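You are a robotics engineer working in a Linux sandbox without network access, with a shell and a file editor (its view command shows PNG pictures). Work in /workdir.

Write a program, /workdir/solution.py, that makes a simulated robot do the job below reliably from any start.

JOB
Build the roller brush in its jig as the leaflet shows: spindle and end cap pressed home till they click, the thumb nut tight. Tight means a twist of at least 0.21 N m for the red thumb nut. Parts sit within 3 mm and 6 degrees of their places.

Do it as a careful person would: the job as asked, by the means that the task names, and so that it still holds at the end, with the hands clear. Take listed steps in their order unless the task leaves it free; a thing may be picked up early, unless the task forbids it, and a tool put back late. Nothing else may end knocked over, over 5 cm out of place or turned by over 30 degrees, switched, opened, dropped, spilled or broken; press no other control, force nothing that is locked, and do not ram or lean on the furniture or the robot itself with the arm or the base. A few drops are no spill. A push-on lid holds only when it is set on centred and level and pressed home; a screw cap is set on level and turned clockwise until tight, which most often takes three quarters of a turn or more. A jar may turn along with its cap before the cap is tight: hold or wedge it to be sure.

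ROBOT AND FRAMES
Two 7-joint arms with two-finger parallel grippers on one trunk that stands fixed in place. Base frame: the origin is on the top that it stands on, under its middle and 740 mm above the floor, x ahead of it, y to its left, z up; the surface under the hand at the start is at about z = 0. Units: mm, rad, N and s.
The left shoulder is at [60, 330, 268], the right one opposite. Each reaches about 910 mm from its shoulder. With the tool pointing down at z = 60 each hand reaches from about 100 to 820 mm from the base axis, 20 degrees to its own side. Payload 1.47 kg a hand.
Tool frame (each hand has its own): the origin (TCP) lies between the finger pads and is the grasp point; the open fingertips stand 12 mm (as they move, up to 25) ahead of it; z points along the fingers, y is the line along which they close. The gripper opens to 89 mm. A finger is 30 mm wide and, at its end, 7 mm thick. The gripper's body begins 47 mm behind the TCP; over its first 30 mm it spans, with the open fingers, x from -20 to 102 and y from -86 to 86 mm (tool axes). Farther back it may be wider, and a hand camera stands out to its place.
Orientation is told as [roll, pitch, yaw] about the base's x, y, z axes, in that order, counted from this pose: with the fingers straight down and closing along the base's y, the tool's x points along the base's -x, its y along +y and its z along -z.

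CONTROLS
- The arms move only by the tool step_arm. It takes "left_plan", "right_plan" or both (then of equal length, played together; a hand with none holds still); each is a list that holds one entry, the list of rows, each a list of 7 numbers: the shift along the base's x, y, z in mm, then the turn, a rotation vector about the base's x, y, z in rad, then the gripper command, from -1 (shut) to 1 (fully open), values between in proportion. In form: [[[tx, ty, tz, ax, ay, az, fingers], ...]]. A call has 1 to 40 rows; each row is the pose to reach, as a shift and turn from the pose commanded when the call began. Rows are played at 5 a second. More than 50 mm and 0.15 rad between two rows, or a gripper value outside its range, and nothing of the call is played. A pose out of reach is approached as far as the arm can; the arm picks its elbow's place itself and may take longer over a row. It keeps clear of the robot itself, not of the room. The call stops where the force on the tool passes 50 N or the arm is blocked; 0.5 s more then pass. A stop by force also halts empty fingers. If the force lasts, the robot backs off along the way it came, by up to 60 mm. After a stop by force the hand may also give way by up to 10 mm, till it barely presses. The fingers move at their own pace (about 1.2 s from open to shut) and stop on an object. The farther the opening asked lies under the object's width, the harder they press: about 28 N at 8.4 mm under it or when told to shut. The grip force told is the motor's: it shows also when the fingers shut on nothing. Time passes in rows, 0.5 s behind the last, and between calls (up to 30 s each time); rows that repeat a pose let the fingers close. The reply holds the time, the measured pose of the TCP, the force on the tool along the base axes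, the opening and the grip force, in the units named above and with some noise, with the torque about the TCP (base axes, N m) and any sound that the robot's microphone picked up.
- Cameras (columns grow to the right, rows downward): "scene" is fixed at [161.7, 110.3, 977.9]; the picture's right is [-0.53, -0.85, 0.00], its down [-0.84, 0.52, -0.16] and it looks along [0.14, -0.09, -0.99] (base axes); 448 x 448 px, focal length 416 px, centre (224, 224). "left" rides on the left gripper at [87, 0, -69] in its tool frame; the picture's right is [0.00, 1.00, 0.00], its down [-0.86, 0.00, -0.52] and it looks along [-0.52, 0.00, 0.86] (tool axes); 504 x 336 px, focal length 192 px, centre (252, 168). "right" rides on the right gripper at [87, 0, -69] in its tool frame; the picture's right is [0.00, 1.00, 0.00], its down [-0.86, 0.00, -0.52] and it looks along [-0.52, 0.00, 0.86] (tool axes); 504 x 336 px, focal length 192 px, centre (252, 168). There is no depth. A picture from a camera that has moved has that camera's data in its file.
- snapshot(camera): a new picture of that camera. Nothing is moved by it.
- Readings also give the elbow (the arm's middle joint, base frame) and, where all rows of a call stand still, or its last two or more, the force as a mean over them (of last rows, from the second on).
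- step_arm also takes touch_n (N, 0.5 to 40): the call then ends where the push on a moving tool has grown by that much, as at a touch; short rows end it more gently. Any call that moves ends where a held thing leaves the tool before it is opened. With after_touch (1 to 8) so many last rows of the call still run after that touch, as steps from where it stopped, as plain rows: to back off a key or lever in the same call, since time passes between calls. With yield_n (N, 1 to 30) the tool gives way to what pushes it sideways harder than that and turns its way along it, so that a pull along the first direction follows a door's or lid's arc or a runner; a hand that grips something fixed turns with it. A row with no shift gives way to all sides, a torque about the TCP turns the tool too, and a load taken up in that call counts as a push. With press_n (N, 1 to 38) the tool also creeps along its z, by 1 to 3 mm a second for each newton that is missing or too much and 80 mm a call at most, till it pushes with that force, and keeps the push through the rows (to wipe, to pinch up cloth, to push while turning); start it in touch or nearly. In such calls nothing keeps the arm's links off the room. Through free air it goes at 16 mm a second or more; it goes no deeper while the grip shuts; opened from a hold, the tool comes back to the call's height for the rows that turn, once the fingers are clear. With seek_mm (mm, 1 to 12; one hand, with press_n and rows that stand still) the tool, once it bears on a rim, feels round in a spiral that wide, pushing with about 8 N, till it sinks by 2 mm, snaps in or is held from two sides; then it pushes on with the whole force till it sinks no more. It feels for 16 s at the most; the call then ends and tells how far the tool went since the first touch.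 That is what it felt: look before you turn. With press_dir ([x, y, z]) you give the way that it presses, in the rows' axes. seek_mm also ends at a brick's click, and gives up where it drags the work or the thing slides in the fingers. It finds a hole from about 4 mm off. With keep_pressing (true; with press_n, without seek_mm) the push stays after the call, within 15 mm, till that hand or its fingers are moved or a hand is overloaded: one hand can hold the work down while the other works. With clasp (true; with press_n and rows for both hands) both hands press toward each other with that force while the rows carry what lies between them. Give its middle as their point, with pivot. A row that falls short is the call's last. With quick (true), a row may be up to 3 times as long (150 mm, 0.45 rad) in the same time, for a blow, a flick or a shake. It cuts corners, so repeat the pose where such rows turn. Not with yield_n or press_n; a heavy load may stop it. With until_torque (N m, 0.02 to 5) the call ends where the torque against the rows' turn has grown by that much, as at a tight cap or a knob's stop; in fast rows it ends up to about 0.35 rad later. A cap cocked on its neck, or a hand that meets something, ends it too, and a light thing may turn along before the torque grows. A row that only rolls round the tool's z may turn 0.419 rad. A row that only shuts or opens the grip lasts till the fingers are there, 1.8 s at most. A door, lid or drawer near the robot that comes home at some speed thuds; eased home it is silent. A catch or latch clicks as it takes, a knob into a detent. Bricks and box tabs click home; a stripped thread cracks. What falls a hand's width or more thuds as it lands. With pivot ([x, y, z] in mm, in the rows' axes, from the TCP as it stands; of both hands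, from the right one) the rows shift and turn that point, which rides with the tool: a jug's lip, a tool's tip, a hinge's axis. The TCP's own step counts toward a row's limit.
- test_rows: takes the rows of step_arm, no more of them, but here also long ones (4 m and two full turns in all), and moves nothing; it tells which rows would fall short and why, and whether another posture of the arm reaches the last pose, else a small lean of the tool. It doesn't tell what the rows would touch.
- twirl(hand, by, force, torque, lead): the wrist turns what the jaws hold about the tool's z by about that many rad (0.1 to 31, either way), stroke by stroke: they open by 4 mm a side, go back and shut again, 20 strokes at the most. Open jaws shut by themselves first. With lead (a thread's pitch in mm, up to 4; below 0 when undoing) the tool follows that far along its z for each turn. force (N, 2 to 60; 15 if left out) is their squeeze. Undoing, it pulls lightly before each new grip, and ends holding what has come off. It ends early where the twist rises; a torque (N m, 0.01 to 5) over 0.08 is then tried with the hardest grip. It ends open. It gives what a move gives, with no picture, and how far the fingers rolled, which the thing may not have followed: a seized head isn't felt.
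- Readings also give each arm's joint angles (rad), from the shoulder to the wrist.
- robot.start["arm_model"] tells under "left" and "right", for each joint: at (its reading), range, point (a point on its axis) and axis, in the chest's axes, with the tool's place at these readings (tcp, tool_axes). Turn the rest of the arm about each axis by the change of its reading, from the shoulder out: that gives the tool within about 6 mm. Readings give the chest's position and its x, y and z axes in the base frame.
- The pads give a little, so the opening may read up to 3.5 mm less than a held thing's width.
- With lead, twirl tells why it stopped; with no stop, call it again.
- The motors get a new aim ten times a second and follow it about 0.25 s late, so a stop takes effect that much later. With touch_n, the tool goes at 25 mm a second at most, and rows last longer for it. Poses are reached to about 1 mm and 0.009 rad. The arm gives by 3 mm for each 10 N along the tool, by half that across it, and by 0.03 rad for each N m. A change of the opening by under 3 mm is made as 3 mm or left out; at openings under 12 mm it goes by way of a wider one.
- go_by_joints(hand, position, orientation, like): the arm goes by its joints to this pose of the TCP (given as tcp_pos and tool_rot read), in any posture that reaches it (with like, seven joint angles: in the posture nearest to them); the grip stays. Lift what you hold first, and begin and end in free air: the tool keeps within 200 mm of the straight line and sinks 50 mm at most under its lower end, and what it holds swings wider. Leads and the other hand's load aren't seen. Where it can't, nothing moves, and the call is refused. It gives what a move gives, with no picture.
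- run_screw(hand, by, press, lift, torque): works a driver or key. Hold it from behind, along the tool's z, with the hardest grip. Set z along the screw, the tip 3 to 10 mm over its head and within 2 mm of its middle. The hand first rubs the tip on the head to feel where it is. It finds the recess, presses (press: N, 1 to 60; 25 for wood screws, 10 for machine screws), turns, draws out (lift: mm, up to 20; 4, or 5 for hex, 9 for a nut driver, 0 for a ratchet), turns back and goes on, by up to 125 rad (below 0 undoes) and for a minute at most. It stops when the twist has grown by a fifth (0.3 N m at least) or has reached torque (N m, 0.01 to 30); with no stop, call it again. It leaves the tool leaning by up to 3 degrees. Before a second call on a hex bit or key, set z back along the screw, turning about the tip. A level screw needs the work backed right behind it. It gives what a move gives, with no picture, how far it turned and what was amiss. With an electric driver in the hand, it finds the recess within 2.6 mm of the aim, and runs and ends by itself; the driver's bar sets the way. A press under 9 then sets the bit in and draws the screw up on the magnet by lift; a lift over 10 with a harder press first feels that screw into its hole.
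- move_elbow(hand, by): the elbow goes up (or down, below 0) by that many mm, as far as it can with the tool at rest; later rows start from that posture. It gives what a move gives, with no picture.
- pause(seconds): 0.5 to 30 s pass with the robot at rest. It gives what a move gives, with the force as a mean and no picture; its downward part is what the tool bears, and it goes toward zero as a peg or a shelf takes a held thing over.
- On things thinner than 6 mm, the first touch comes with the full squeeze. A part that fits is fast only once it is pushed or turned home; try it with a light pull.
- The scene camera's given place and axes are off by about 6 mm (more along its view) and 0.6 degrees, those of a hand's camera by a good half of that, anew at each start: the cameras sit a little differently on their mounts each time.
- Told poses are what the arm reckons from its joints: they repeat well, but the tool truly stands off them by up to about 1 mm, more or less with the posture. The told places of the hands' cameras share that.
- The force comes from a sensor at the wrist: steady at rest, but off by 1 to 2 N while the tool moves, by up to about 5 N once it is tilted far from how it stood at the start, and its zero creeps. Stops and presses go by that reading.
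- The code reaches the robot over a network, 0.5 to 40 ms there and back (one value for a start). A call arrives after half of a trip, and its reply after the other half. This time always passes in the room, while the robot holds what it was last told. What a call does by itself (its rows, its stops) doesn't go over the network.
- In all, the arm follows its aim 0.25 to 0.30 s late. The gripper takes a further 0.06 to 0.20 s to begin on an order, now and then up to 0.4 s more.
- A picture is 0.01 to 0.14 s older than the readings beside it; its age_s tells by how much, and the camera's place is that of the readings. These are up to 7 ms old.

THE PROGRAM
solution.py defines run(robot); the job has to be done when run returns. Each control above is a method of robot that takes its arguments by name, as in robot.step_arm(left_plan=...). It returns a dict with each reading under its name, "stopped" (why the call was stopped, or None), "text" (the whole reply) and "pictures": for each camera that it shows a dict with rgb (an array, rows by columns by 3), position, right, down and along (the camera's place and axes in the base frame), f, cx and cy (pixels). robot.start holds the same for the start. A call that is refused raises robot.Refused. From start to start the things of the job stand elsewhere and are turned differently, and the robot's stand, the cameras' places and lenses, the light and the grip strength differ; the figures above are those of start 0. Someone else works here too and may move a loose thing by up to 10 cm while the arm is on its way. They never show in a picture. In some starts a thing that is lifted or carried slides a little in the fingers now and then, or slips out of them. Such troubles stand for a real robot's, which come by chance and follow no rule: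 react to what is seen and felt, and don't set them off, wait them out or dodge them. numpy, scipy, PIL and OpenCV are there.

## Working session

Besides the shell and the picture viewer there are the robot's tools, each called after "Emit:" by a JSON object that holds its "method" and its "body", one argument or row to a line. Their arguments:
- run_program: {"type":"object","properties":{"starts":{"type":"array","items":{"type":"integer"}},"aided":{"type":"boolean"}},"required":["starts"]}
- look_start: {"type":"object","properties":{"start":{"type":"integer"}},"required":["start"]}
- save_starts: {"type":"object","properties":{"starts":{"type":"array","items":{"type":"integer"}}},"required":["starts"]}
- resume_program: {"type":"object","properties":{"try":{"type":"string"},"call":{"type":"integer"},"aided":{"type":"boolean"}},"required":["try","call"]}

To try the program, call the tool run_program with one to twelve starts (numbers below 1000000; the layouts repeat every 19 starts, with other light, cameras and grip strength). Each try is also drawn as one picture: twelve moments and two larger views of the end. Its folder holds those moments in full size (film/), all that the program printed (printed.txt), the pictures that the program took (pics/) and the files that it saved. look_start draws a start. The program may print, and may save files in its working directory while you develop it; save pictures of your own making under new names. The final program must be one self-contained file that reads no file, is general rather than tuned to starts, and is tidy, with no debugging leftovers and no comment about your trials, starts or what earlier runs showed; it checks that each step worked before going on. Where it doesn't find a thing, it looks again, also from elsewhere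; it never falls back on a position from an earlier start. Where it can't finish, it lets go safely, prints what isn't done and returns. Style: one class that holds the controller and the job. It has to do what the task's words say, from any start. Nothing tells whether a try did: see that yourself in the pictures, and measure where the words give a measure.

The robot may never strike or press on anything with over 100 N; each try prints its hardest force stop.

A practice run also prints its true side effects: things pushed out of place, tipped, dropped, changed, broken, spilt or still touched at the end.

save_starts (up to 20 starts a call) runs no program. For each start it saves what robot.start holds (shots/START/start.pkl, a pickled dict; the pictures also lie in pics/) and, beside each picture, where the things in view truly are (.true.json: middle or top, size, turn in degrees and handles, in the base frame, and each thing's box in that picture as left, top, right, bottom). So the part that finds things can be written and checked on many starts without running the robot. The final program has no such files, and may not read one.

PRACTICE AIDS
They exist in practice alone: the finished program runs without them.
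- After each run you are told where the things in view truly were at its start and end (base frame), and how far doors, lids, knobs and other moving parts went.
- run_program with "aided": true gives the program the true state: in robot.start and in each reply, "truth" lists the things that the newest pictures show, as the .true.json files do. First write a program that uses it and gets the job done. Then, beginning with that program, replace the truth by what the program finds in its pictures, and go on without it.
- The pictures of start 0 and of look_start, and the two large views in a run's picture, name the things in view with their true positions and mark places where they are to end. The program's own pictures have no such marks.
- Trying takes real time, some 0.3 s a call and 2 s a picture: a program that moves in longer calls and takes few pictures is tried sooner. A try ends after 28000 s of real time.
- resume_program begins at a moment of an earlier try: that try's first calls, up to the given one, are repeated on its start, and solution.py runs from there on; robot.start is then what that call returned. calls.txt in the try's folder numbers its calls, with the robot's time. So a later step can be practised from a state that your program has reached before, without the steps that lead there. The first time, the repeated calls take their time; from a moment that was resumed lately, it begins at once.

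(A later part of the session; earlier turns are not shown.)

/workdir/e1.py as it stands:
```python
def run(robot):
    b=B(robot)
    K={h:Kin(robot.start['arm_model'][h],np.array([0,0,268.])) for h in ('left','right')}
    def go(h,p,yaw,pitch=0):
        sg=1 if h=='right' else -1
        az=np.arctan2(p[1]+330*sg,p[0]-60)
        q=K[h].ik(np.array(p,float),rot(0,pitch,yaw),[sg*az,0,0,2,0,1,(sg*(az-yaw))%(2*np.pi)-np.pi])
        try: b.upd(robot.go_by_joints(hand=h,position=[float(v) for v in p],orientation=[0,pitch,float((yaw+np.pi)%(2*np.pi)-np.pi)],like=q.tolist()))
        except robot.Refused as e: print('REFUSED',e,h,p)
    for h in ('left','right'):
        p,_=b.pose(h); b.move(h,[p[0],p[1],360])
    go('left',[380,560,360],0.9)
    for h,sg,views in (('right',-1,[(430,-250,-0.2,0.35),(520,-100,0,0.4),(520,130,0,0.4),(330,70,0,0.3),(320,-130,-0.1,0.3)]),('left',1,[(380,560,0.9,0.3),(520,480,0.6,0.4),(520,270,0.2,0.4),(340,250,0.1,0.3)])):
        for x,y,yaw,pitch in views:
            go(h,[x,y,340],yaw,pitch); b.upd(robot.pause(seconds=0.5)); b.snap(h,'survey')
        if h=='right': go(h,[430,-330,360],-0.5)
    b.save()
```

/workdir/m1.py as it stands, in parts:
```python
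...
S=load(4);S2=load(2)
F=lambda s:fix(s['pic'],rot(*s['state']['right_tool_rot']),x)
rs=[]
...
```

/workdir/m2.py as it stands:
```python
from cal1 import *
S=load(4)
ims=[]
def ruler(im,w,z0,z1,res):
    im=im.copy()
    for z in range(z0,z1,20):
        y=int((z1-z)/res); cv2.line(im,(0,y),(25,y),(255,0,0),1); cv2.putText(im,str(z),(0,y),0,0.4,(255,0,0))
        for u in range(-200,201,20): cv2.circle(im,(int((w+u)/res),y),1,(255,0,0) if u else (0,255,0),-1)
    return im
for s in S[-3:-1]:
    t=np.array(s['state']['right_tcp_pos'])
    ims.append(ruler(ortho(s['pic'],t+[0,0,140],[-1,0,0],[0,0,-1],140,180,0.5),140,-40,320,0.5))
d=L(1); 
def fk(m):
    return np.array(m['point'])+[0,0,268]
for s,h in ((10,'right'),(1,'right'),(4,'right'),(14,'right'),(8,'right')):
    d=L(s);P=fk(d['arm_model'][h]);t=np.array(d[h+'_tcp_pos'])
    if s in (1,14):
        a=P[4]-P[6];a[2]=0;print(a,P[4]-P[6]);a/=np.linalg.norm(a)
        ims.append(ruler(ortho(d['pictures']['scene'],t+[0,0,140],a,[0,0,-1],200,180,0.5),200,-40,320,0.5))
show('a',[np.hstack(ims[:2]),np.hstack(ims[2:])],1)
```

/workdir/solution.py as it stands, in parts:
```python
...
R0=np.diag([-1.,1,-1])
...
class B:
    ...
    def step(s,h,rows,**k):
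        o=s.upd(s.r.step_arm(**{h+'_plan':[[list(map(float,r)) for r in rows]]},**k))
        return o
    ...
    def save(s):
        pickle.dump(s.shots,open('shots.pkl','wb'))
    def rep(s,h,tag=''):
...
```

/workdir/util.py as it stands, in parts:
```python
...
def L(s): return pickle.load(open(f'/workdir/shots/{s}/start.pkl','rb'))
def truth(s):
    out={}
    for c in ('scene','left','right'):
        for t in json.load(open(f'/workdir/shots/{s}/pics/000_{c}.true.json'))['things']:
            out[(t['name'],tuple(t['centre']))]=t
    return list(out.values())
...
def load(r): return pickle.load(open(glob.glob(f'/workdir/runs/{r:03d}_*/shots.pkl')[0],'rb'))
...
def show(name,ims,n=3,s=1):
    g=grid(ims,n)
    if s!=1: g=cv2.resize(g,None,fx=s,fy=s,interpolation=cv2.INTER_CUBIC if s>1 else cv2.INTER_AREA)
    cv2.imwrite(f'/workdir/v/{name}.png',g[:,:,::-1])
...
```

```bash
cd /workdir && python3 -c "
from util import *
ims=[]
for s in (0,4,9):
    S=L(s)
    for c in ('scene','left','right'): ims.append(S['pictures'][c]['rgb'])
show('a',ims,3)
for s in range(19):
    T=truth(s); S=L(s)
    print(s,len(T),S['left_tcp_pos'],S['right_tcp_pos'],' '.join('%s(%d,%d)'%(t['name'].split()[0][:2]+t['name'].split()[-1][:3],*t['centre'][:2]) for t in T))
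"
```

```text
0 16 [391.6, 246.9, 355.6] [381.4, -88.5, 312.8] gudis(509,32) grrin(210,-161) brspa(122,50) blrin(432,-10) brspa(225,-298) orrin(118,208) brspa(267,118) blrin(427,127) brspa(510,-108) grrin(320,285) gudis(274,17) babea(381,-149) brspi(367,-207) renut(270,-84) blcap(131,-209) spblo(373,-183)
1 16 [421.4, 459.9, 291.1] [459.0, 60.3, 260.5] gudis(269,216) brspa(445,-161) blrin(185,312) brspa(155,224) orrin(396,195) brspa(233,36) blrin(391,401) brspa(264,-81) grrin(303,372) gudis(416,54) babea(353,-33) brspi(350,-93) blcap(205,-51) rolea(600,32) spblo(351,-68) ditub(472,-250)
2 16 [423.9, 185.8, 304.3] [424.6, -183.4, 276.1] gudis(263,64) grrin(321,282) brspa(290,-90) blrin(326,168) brspa(168,-21) orrin(417,168) brspa(287,-277) brspa(356,-123) grrin(446,274) gudis(483,12) babea(430,-178) brspi(430,-238) renut(463,-63) blcap(258,-187) ditub(408,-350) ditub(465,-350)
3 16 [341.1, 527.6, 277.6] [455.1, 83.6, 267.9] gudis(107,189) grrin(247,484) brspa(220,25) blrin(421,303) brspa(438,135) orrin(514,315) brspa(419,193) blrin(513,181) brspa(335,315) grrin(329,443) gudis(517,73) babea(455,-16) brspi(466,-75) renut(340,-54) blcap(282,57) spblo(462,-50)
4 16 [326.9, 470.4, 365.4] [549.6, -330.3, 357.0] gudis(391,324) grrin(61,76) brspa(154,193) blrin(201,483) brspa(210,291) orrin(480,431) brspa(79,170) blrin(172,87) brspa(132,0) grrin(217,392) gudis(343,74) babea(323,-23) brspi(320,-83) renut(371,199) blcap(314,159) ditub(422,-200)
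5 16 [422.8, 481.3, 262.9] [549.6, -330.4, 263.0] gudis(421,442) grrin(304,458) brspa(322,71) blrin(99,167) brspa(296,-11) orrin(346,188) brspa(342,284) blrin(206,256) brspa(118,-37) grrin(231,24) babea(370,-5) brspi(370,-65) renut(119,58) blcap(164,-189) ditub(422,-200) splea(569,-500)
6 16 [332.6, 321.8, 365.2] [462.7, -28.3, 347.6] gudis(453,391) grrin(317,-4) brspa(416,58) blrin(331,327) brspa(335,-111) orrin(253,344) brspa(251,-194) blrin(334,243) brspa(168,-19) grrin(426,287) gudis(429,154) babea(478,-57) brspi(478,-117) renut(396,-47) blcap(484,78) ditub(465,-250)
7 16 [418.9, 484.9, 259.9] [463.3, 8.2, 361.7] gudis(348,385) grrin(201,36) brspa(164,280) blrin(482,445) brspa(417,-13) orrin(392,160) brspa(223,151) blrin(256,226) brspa(142,193) grrin(254,309) gudis(316,-10) babea(409,-81) brspi(414,-141) blcap(533,-158) rolea(598,114) ditub(472,-250)
8 16 [378.5, 517.9, 299.3] [462.3, 12.8, 313.3] gudis(443,387) blrin(253,220) brspa(381,21) orrin(338,95) brspa(423,169) blrin(125,242) brspa(237,58) grrin(304,351) gudis(499,228) babea(480,52) brspi(488,-8) renut(513,127) blcap(420,269) ditub(465,-150) ditub(408,-150) ditub(522,-150)
9 16 [366.0, 526.0, 332.6] [550.0, -330.8, 216.1] gudis(321,521) grrin(108,449) brspa(417,79) blrin(197,474) brspa(32,148) orrin(340,434) brspa(283,-126) blrin(342,174) brspa(150,41) grrin(320,276) gudis(202,-85) babea(370,-5) brspi(370,-65) renut(273,-24) blcap(212,25) ditub(422,-200)
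10 16 [419.3, 195.9, 316.4] [372.9, -121.3, 315.7] gudis(425,158) grrin(532,319) brspa(347,-120) blrin(202,199) brspa(292,-87) orrin(273,349) brspa(439,76) blrin(336,223) brspa(223,-75) grrin(289,6) gudis(284,98) babea(503,-88) brspi(490,-147) renut(160,48) blcap(329,-175) ditub(408,-350)
11 16 [398.9, 235.0, 273.4] [421.9, -188.3, 261.9] gudis(400,60) grrin(324,281) brspa(69,-241) blrin(23,183) brspa(261,-142) orrin(327,423) brspa(434,-236) blrin(218,109) brspa(116,60) grrin(359,173) gudis(327,-63) babea(420,-105) brspi(420,-165) renut(206,-169) blcap(321,-189) ditub(415,-300)
12 16 [356.5, 160.5, 363.8] [420.7, -192.7, 295.1] gudis(520,240) grrin(442,132) brspa(288,-205) blrin(296,56) brspa(146,-268) orrin(246,195) brspa(163,-17) blrin(251,-38) brspa(347,-232) grrin(479,-65) gudis(470,33) babea(470,-155) brspi(470,-215) renut(195,-194) blcap(187,52) ditub(408,-350)
13 16 [326.9, 215.4, 365.9] [378.5, -101.3, 351.2] gudis(442,136) grrin(79,97) brspa(425,-233) blrin(306,145) brspa(233,-30) orrin(351,51) brspa(480,5) blrin(209,-200) brspa(67,-194) grrin(272,300) gudis(316,-146) babea(409,-77) brspi(429,-133) renut(181,-342) blcap(443,-322) spblo(421,-110)
14 16 [417.1, 516.8, 329.0] [456.5, 76.1, 266.1] gudis(143,619) grrin(173,439) brspa(135,143) blrin(385,421) brspa(476,275) orrin(269,496) brspa(231,206) blrin(481,382) brspa(493,211) grrin(551,604) gudis(429,577) babea(361,109) brspi(348,50) renut(182,212) blcap(261,342) ditub(465,-50)
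15 16 [426.8, 178.6, 296.8] [360.6, -151.4, 315.2] gudis(430,85) grrin(367,-92) brspa(468,-74) blrin(188,165) brspa(367,-264) orrin(368,262) brspa(320,-184) blrin(285,116) brspa(205,-207) grrin(502,278) gudis(490,2) babea(445,-200) brspi(456,-259) ditub(408,-350) ditub(465,-350) spblo(451,-234)
16 16 [415.2, 454.5, 365.0] [461.5, -30.7, 352.8] gudis(484,405) grrin(280,404) brspa(203,363) blrin(520,483) brspa(303,312) orrin(448,314) brspa(284,108) blrin(275,241) brspa(258,16) grrin(465,141) gudis(368,43) babea(483,-50) brspi(466,-108) blcap(368,-39) ditub(465,-200) ditub(408,-200)
17 16 [369.2, 131.0, 303.9] [356.5, -163.1, 330.3] gudis(340,302) grrin(143,68) brspa(460,23) blrin(51,143) brspa(270,-285) orrin(431,158) brspa(346,-280) blrin(234,-149) brspa(246,-59) grrin(262,126) gudis(133,-86) babea(453,-139) brspi(456,-199) renut(328,57) blcap(157,-188) ditub(358,-400)
18 16 [356.2, 397.9, 332.1] [388.7, 45.4, 294.4] gudis(281,257) grrin(142,238) brspa(231,99) blrin(282,475) brspa(143,171) orrin(414,188) brspa(436,-24) blrin(539,387) grrin(451,286) gudis(202,13) babea(354,-108) brspi(353,-168) renut(405,65) blcap(233,166) rolea(619,110) spblo(354,-143)
```

View /workdir/v/a.png

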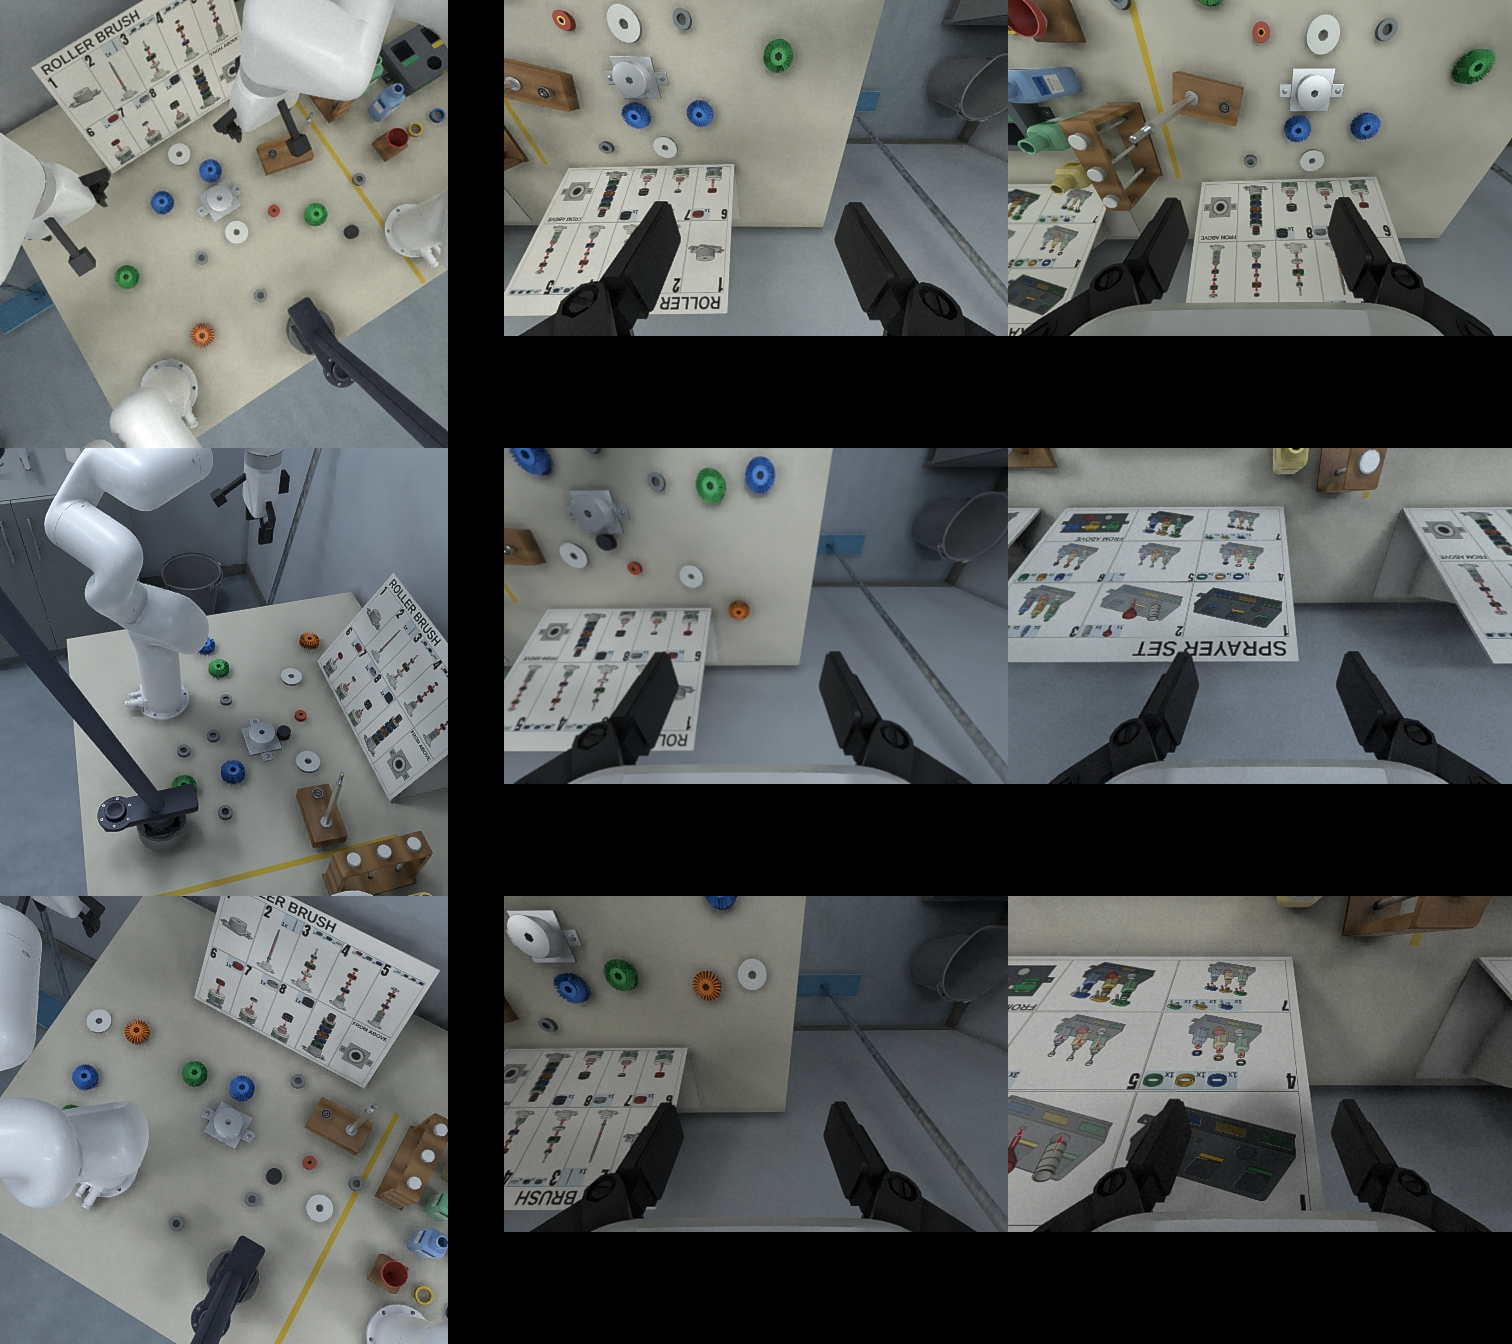

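```bash
cd /workdir && mkdir -p old && mv e1.py m1.py m2.py old/ && cat > b2.py <<'EOF'
import numpy as np, cv2, pickle, math
from scipy.spatial.transform import Rotation
SIDE={'left':1,'right':-1}
TAU=2*np.pi
def attitude(yaw,lean=0.,roll=0.):
    return Rotation.from_euler('xyz',[roll,lean,yaw]).as_matrix()@np.diag([-1.,1,-1])
def wrap(a,period=TAU): return (a+period/2)%period-period/2
class B:
    def __init__(s,robot):
        s.robot=robot; s.now=dict(robot.start); s.gap={'left':89.,'right':89.}; s.shots=[]; s.yaw={'left':0.,'right':0.}
    def call(s,name,**k):
        o=getattr(s.robot,name)(**k); s.now.update(o); return o
    def tcp(s,h): return np.array(s.now[h+'_tcp_pos'],float)
    def axes(s,h):
        r,p,y=s.now[h+'_tool_rot']; return attitude(y,p,r)
    def pose(s,h):
        r,p,y=s.now[h+'_tool_rot']; return np.r_[s.tcp(h),s.yaw[h]+wrap(y-s.yaw[h]),p]
    def bearing(s,h,p): return math.atan2(p[1]-330*SIDE[h],p[0]-60)
    def unwound(s,h,p,yaw):
        a=s.bearing(h,p); return a+SIDE[h]*((SIDE[h]*(yaw-a))%TAU)
    def rows(s,h,path,stride=45.,turn=.14):
        a=s.pose(h); p0=a[:3].copy(); R0=s.axes(h); out=[]
        for b in np.array(path,float):
            n=max(1,math.ceil(max(np.linalg.norm((b-a)[:3])/stride,np.linalg.norm((b-a)[3:])/turn)))
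            for t in np.arange(1,n+1)/n:
                q=a+(b-a)*t
                out.append([*(q[:3]-p0),*Rotation.from_matrix(attitude(*q[3:])@R0.T).as_rotvec(),s.gap[h]/44.5-1])
            a=b
        return np.array(out).tolist()
    def go(s,h,*path,hold=0,stride=45.,**k):
        rows=s.rows(h,path,stride)
        if len(rows)+hold>40:
            if len(path)>1:
                for p in path: o=s.go(h,p,hold=hold,stride=stride,**k)
                return o
            s.go(h,(s.pose(h)+path[0])/2,stride=stride); return s.go(h,path[0],hold=hold,stride=stride,**k)
        o=s.call('step_arm',**{h+'_plan':[rows+rows[-1:]*hold]},**k)
        s.yaw[h]=path[-1][3]
        if o['stopped']: print('STOP',o['stopped'])
        return o
    def test(s,h,*path):
        return s.robot.test_rows(**{h+'_plan':[s.rows(h,path,200,1.)]})['text']
    def home(s,h):
        sg=SIDE[h]; p=[330.,500.*sg,340.]; yaw=sg*1.2; a=s.bearing(h,p)
        s.call('go_by_joints',hand=h,position=p,orientation=[0,0,yaw],like=[-sg*a,-.3,0,1.9,0,1.2,sg*(yaw-a)-np.pi]); s.yaw[h]=yaw
    def snap(s,h,tag=''):
        o=s.robot.snapshot(camera=h); p=o['pictures'][h]
        s.shots.append(dict(tag=tag,cam=h,pic=p,state={k:v for k,v in s.now.items() if k not in('pictures','truth')},truth=o.get('truth')))
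        return p
    def save(s): pickle.dump(s.shots,open('shots.pkl','wb'))
    def rep(s,h,tag=''):
        print(tag,s.now['time_s'],s.pose(h).round(2).tolist(),'q',np.round(s.now[h+'_joint angles'],2).tolist(),'el',s.now[h+'_elbow'])
EOF
cat > e2.py <<'EOF'
def run(robot):
    b=B(robot)
    for h in SIDE:
        p=b.pose(h); p[2]=340; b.go(h,p); b.rep(h,'up')
    for h in SIDE:
        b.home(h); b.rep(h,'home')
    for h,sg in SIDE.items():
        for x,y,yaw,lean in ((300,520,1.2,.45),(450,450,.9,.35),(470,170,.2,.35),(300,110,0,.45)):
            b.go(h,[x,y*sg,340,yaw*sg,lean],hold=1); b.rep(h); b.snap(h,'survey')
        b.go(h,[330,500*sg,340,1.2*sg,0]); b.rep(h,'park')
    b.save()
    rng=np.random.default_rng(0); h='left'
    for i in range(10):
        p=[rng.uniform(280,480),rng.uniform(0,500),290]
        b.go(h,[*p,b.bearing(h,p)+rng.uniform(.5,5.8),0]); b.rep(h,'rnd')
EOF
cat b2.py e2.py > solution.py
```

```text
(no output)
```

Emit:
{"method": "run_program", "body": {
  "starts": [9],
  "aided": true
}}

```text
start 9: the program ran to its end; ended at 79 s after 32 calls; force stops 0; side effects: none; picture: runs/014_start9/film.png
truly, at the start (base frame, mm): guard disc middle [321.0, 521.0, 4.0], turned 153.0 degrees; green bristle ring middle [108.0, 449.0, 10.0], turned -16.0 degrees; brush spacer middle [417.0, 79.0, 5.0], turned -146.0 degrees; blue bristle ring middle [197.0, 474.0, 10.0], turned 178.0 degrees; brush spacer middle [32.0, 148.0, 5.0], turned 180.0 degrees; orange fin ring middle [340.0, 434.0, 10.0], turned 173.0 degrees; brush spacer middle [283.0, -126.0, 5.0], turned 152.0 degrees; blue bristle ring middle [342.0, 174.0, 10.0], turned -5.0 degrees; brush spacer middle [150.0, 41.0, 5.0], turned -90.0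 degrees; green bristle ring middle [320.0, 276.0, 10.0], turned -150.0 degrees; guard disc middle [202.0, -85.0, 4.0], turned -159.0 degrees; ball bearing middle [370.0, -5.0, 40.0], turned -90.0 degrees; brush spindle middle [370.0, -65.0, 112.0], turned -90.0 degrees; red thumb nut middle [273.0, -24.0, 6.0], turned 134.0 degrees; black end cap middle [212.0, 25.0, 10.0], turned -180.0 degrees; dip tube middle [422.0, -200.0, 71.0], turned -90.0 degrees
truly, at the end (base frame, mm): guard disc middle [321.0, 521.0, 4.0], turned 153.0 degrees; green bristle ring middle [108.0, 449.0, 10.0], turned -16.0 degrees; brush spacer middle [417.0, 79.0, 5.0], turned -146.0 degrees; blue bristle ring middle [197.0, 474.0, 10.0], turned 178.0 degrees; brush spacer middle [32.0, 148.0, 5.0], turned 180.0 degrees; orange fin ring middle [340.0, 434.0, 10.0], turned 173.0 degrees; brush spacer middle [283.0, -126.0, 5.0], turned 152.0 degrees; blue bristle ring middle [342.0, 174.0, 10.0], turned -5.0 degrees; brush spacer middle [150.0, 41.0, 5.0], turned -90.0 degrees; green bristle ring middle [320.0, 276.0, 10.0], turned -150.0 degrees; guard disc middle [202.0, -85.0, 4.0], turned -159.0 degrees; ball bearing middle [370.0, -5.0, 40.0], turned -90.0 degrees; brush spindle middle [370.0, -65.0, 112.0], turned -90.0 degrees; red thumb nut middle [273.0, -24.0, 6.0], turned 134.0 degrees; black end cap middle [212.0, 25.0, 10.0], turned -180.0 degrees; roller brush leaflet middle [569.0, 160.0, 133.0], turned -90.0 degrees
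8.2 [330.0, 500.5, 340.4, 1.2, -0.0] q [-0.28, -0.56, -0.21, 2.22, -0.11, 1.47, -2.39] el [-50.2, 310.0, 544.3]
home 11.3 [330.1, -500.3, 339.9, -1.2, 0.0] q [-0.29, -0.55, -0.2, 2.22, -0.1, 1.47, -2.39] el [-49.0, -308.9, 544.2]
 12.9 [300.0, 520.2, 340.3, 1.2, 0.45] q [-0.27, -0.27, -0.47, 1.95, 0.09, 1.83, -2.64] el [21.9, 344.1, 563.0]
 14.6 [450.1, 448.7, 339.5, 0.9, 0.35] q [-0.1, 0.02, -0.31, 1.67, 0.17, 1.76, -2.64] el [116.0, 350.9, 559.9]
 16.9 [469.7, 170.1, 339.7, 0.2, 0.35] q [0.24, 0.14, 0.04, 1.53, 0.16, 1.78, -2.66] el [149.1, 305.8, 551.1]
 18.6 [299.7, 110.4, 339.7, 0.0, 0.45] q [0.36, -0.21, 0.17, 1.93, 0.26, 1.81, -2.6] el [46.0, 326.1, 565.0]
park 22.0 [330.8, 499.4, 340.2, 1.2, 0.0] q [-0.19, -0.56, -0.27, 2.22, -0.14, 1.48, -2.35] el [-55.0, 322.0, 542.9]
 23.5 [299.8, -519.9, 340.0, -1.2, 0.44] q [-0.28, -0.27, -0.45, 1.96, 0.09, 1.82, -2.63] el [21.9, -342.9, 563.1]
 25.9 [449.3, -450.9, 339.6, -0.9, 0.35] q [-0.11, 0.02, -0.3, 1.68, 0.17, 1.76, -2.65] el [114.1, -351.9, 560.0]
 28.9 [470.9, -169.1, 340.2, -0.2, 0.35] q [0.23, 0.15, 0.06, 1.52, 0.15, 1.79, -2.65] el [151.0, -306.1, 549.9]
 30.6 [299.6, -110.0, 340.1, 0.0, 0.45] q [0.35, -0.22, 0.18, 1.93, 0.26, 1.81, -2.61] el [46.0, -325.1, 565.0]
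park 34.0 [330.7, -499.3, 340.3, -1.2, 0.0] q [-0.21, -0.56, -0.26, 2.22, -0.13, 1.48, -2.35] el [-54.2, -319.0, 543.1]
rnd 37.1 [407.1, 137.4, 290.5, 0.21, 0.0] q [0.3, -0.28, 0.18, 2.15, 0.05, 1.27, -2.47] el [27.2, 329.9, 564.1]
rnd 46.3 [283.8, 405.0, 289.8, 5.67, -0.0] q [-1.17, -1.05, 0.51, 2.52, 0.44, 1.61, 1.65] el [-6.9, 105.9, 453.1]
rnd 50.0 [400.9, 364.5, 290.5, 3.48, 0.0] q [-0.64, -0.52, 0.43, 2.3, 0.22, 1.32, 0.02] el [-12.1, 249.9, 546.0]
rnd 54.5 [467.2, 408.0, 289.3, 0.71, 0.0] q [-0.23, -0.22, 0.03, 2.09, 0.01, 1.26, -2.63] el [48.9, 326.0, 565.0]
rnd 59.5 [451.2, 16.2, 290.4, 3.7, 0.0] q [-0.12, 0.12, 0.84, 1.77, -0.09, 1.3, 1.3] el [132.9, 299.1, 555.0]
rnd 62.1 [314.4, 432.4, 289.8, 3.74, -0.0] q [-0.43, -0.71, 0.04, 2.47, 0.02, 1.39, 0.19] el [-78.0, 265.0, 524.0]
rnd 67.6 [341.1, 210.8, 290.1, 0.25, -0.0] q [0.71, -0.62, -0.24, 2.4, -0.14, 1.35, -2.34] el [-30.0, 423.0, 536.0]
rnd 73.6 [304.4, 335.5, 289.7, 3.96, 0.0] q [-0.39, -0.87, 0.25, 2.53, 0.19, 1.47, 0.57] el [-110.9, 245.0, 495.9]
rnd 76.3 [402.9, 191.0, 290.0, 5.4, 0.01] q [-0.82, -0.7, 0.91, 2.19, 0.53, 1.46, 2.15] el [-20.9, 182.0, 512.8]
rnd 79.1 [476.9, 343.4, 289.9, 3.97, -0.01] q [-0.72, -0.25, 0.62, 2.07, 0.16, 1.28, 0.66] el [56.0, 286.0, 561.9]
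```

```bash
cd /workdir && cat > e2.py <<'EOF'
def run(robot):
    b=B(robot)
    for h in SIDE:
        p=b.pose(h); p[2]=340; b.go(h,p)
    for h in SIDE: b.home(h)
    for h,sg in SIDE.items():
        for x,y,yaw,lean in ((300,520,1.2,.45),(450,450,.9,.35),(470,170,.2,.35),(300,110,0,.45)):
            b.go(h,[x,y*sg,340,yaw*sg,lean],hold=1); b.snap(h,'survey')
        b.go(h,[330,500*sg,340,1.2*sg,0])
    b.save()
EOF
cat b2.py e2.py > solution.py
cat >> util.py <<'EOF'
def loads(r,s): return pickle.load(open(f'/workdir/runs/{r:03d}_start{s}/shots.pkl','rb'))
EOF
python3 -c "
from util import *
S=loads(14,9)
show('a',[s['pic']['rgb'] for s in S],3)
"
```

```text
(no output)
```

View /workdir/v/a.png

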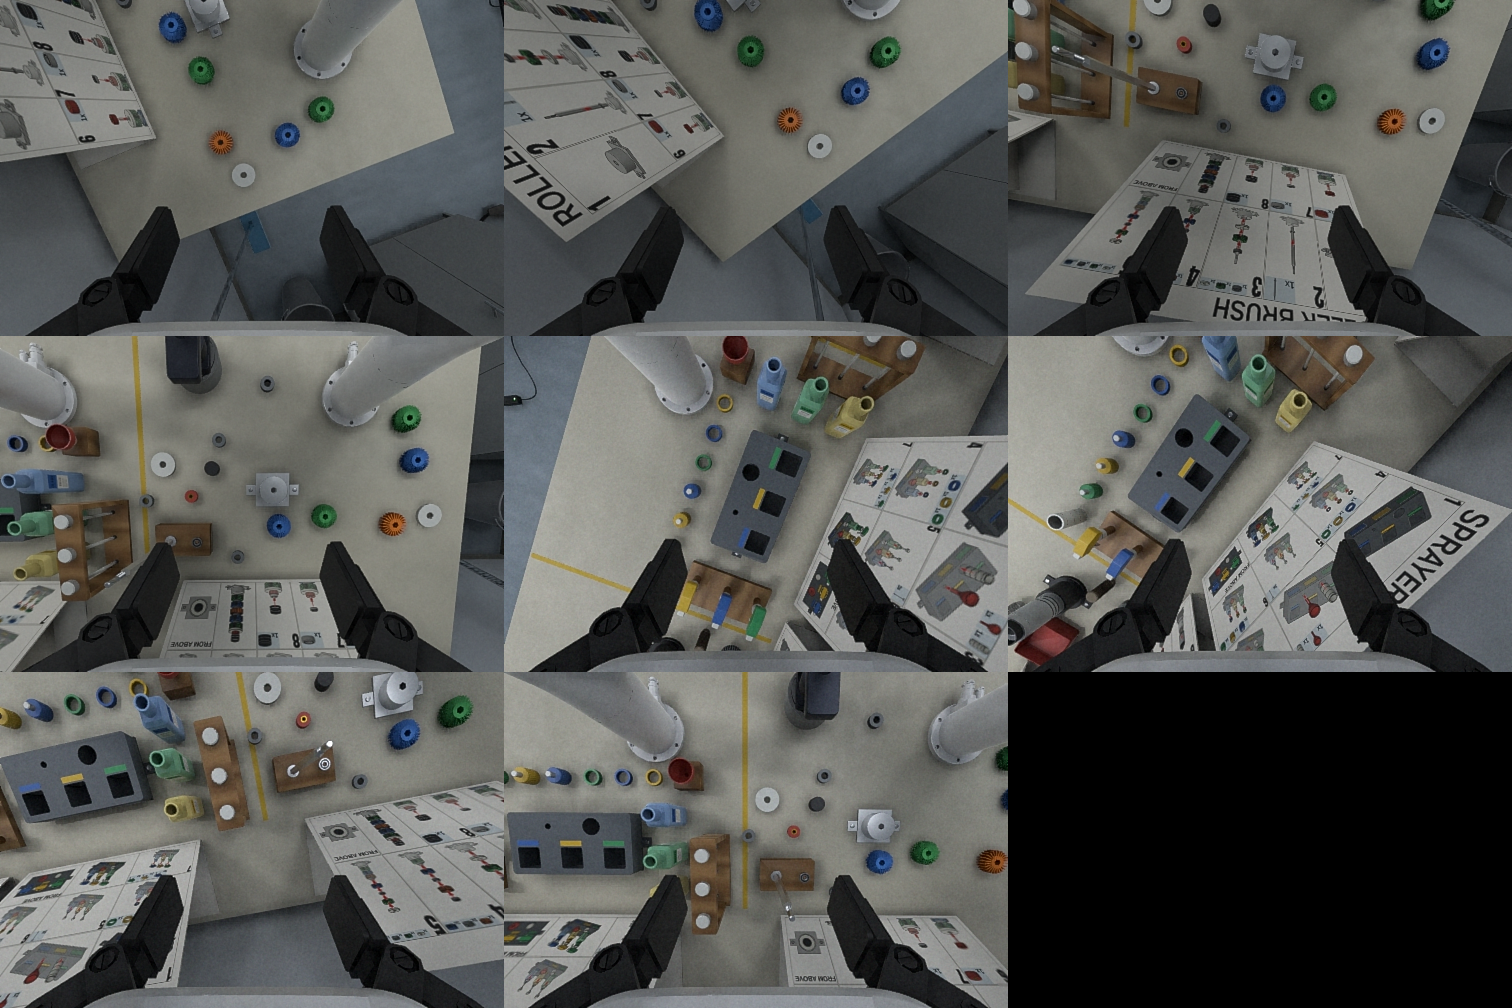

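```bash
cd /workdir && cat > e2.py <<'EOF'
VIEWS={'left':((290,500,1.0,.45),(450,450,.8,.35),(470,190,.2,.35),(280,170,0,.45)),'right':((280,-310,-.4,.45),(450,-290,-.4,.35),(460,-60,0,.35),(290,-60,0,.45))}
def run(robot):
    b=B(robot)
    for h in SIDE:
        p=b.pose(h); p[2]=340; b.go(h,p)
    for h in SIDE: b.home(h)
    for h,sg in SIDE.items():
        for x,y,yaw,lean in VIEWS[h]:
            b.go(h,[x,y,340,yaw,lean],hold=1); b.snap(h,'survey')
        b.go(h,[330,500*sg,340,1.2*sg,0])
    b.save()
EOF
cat b2.py e2.py > solution.py
```

```text
(no output)
```

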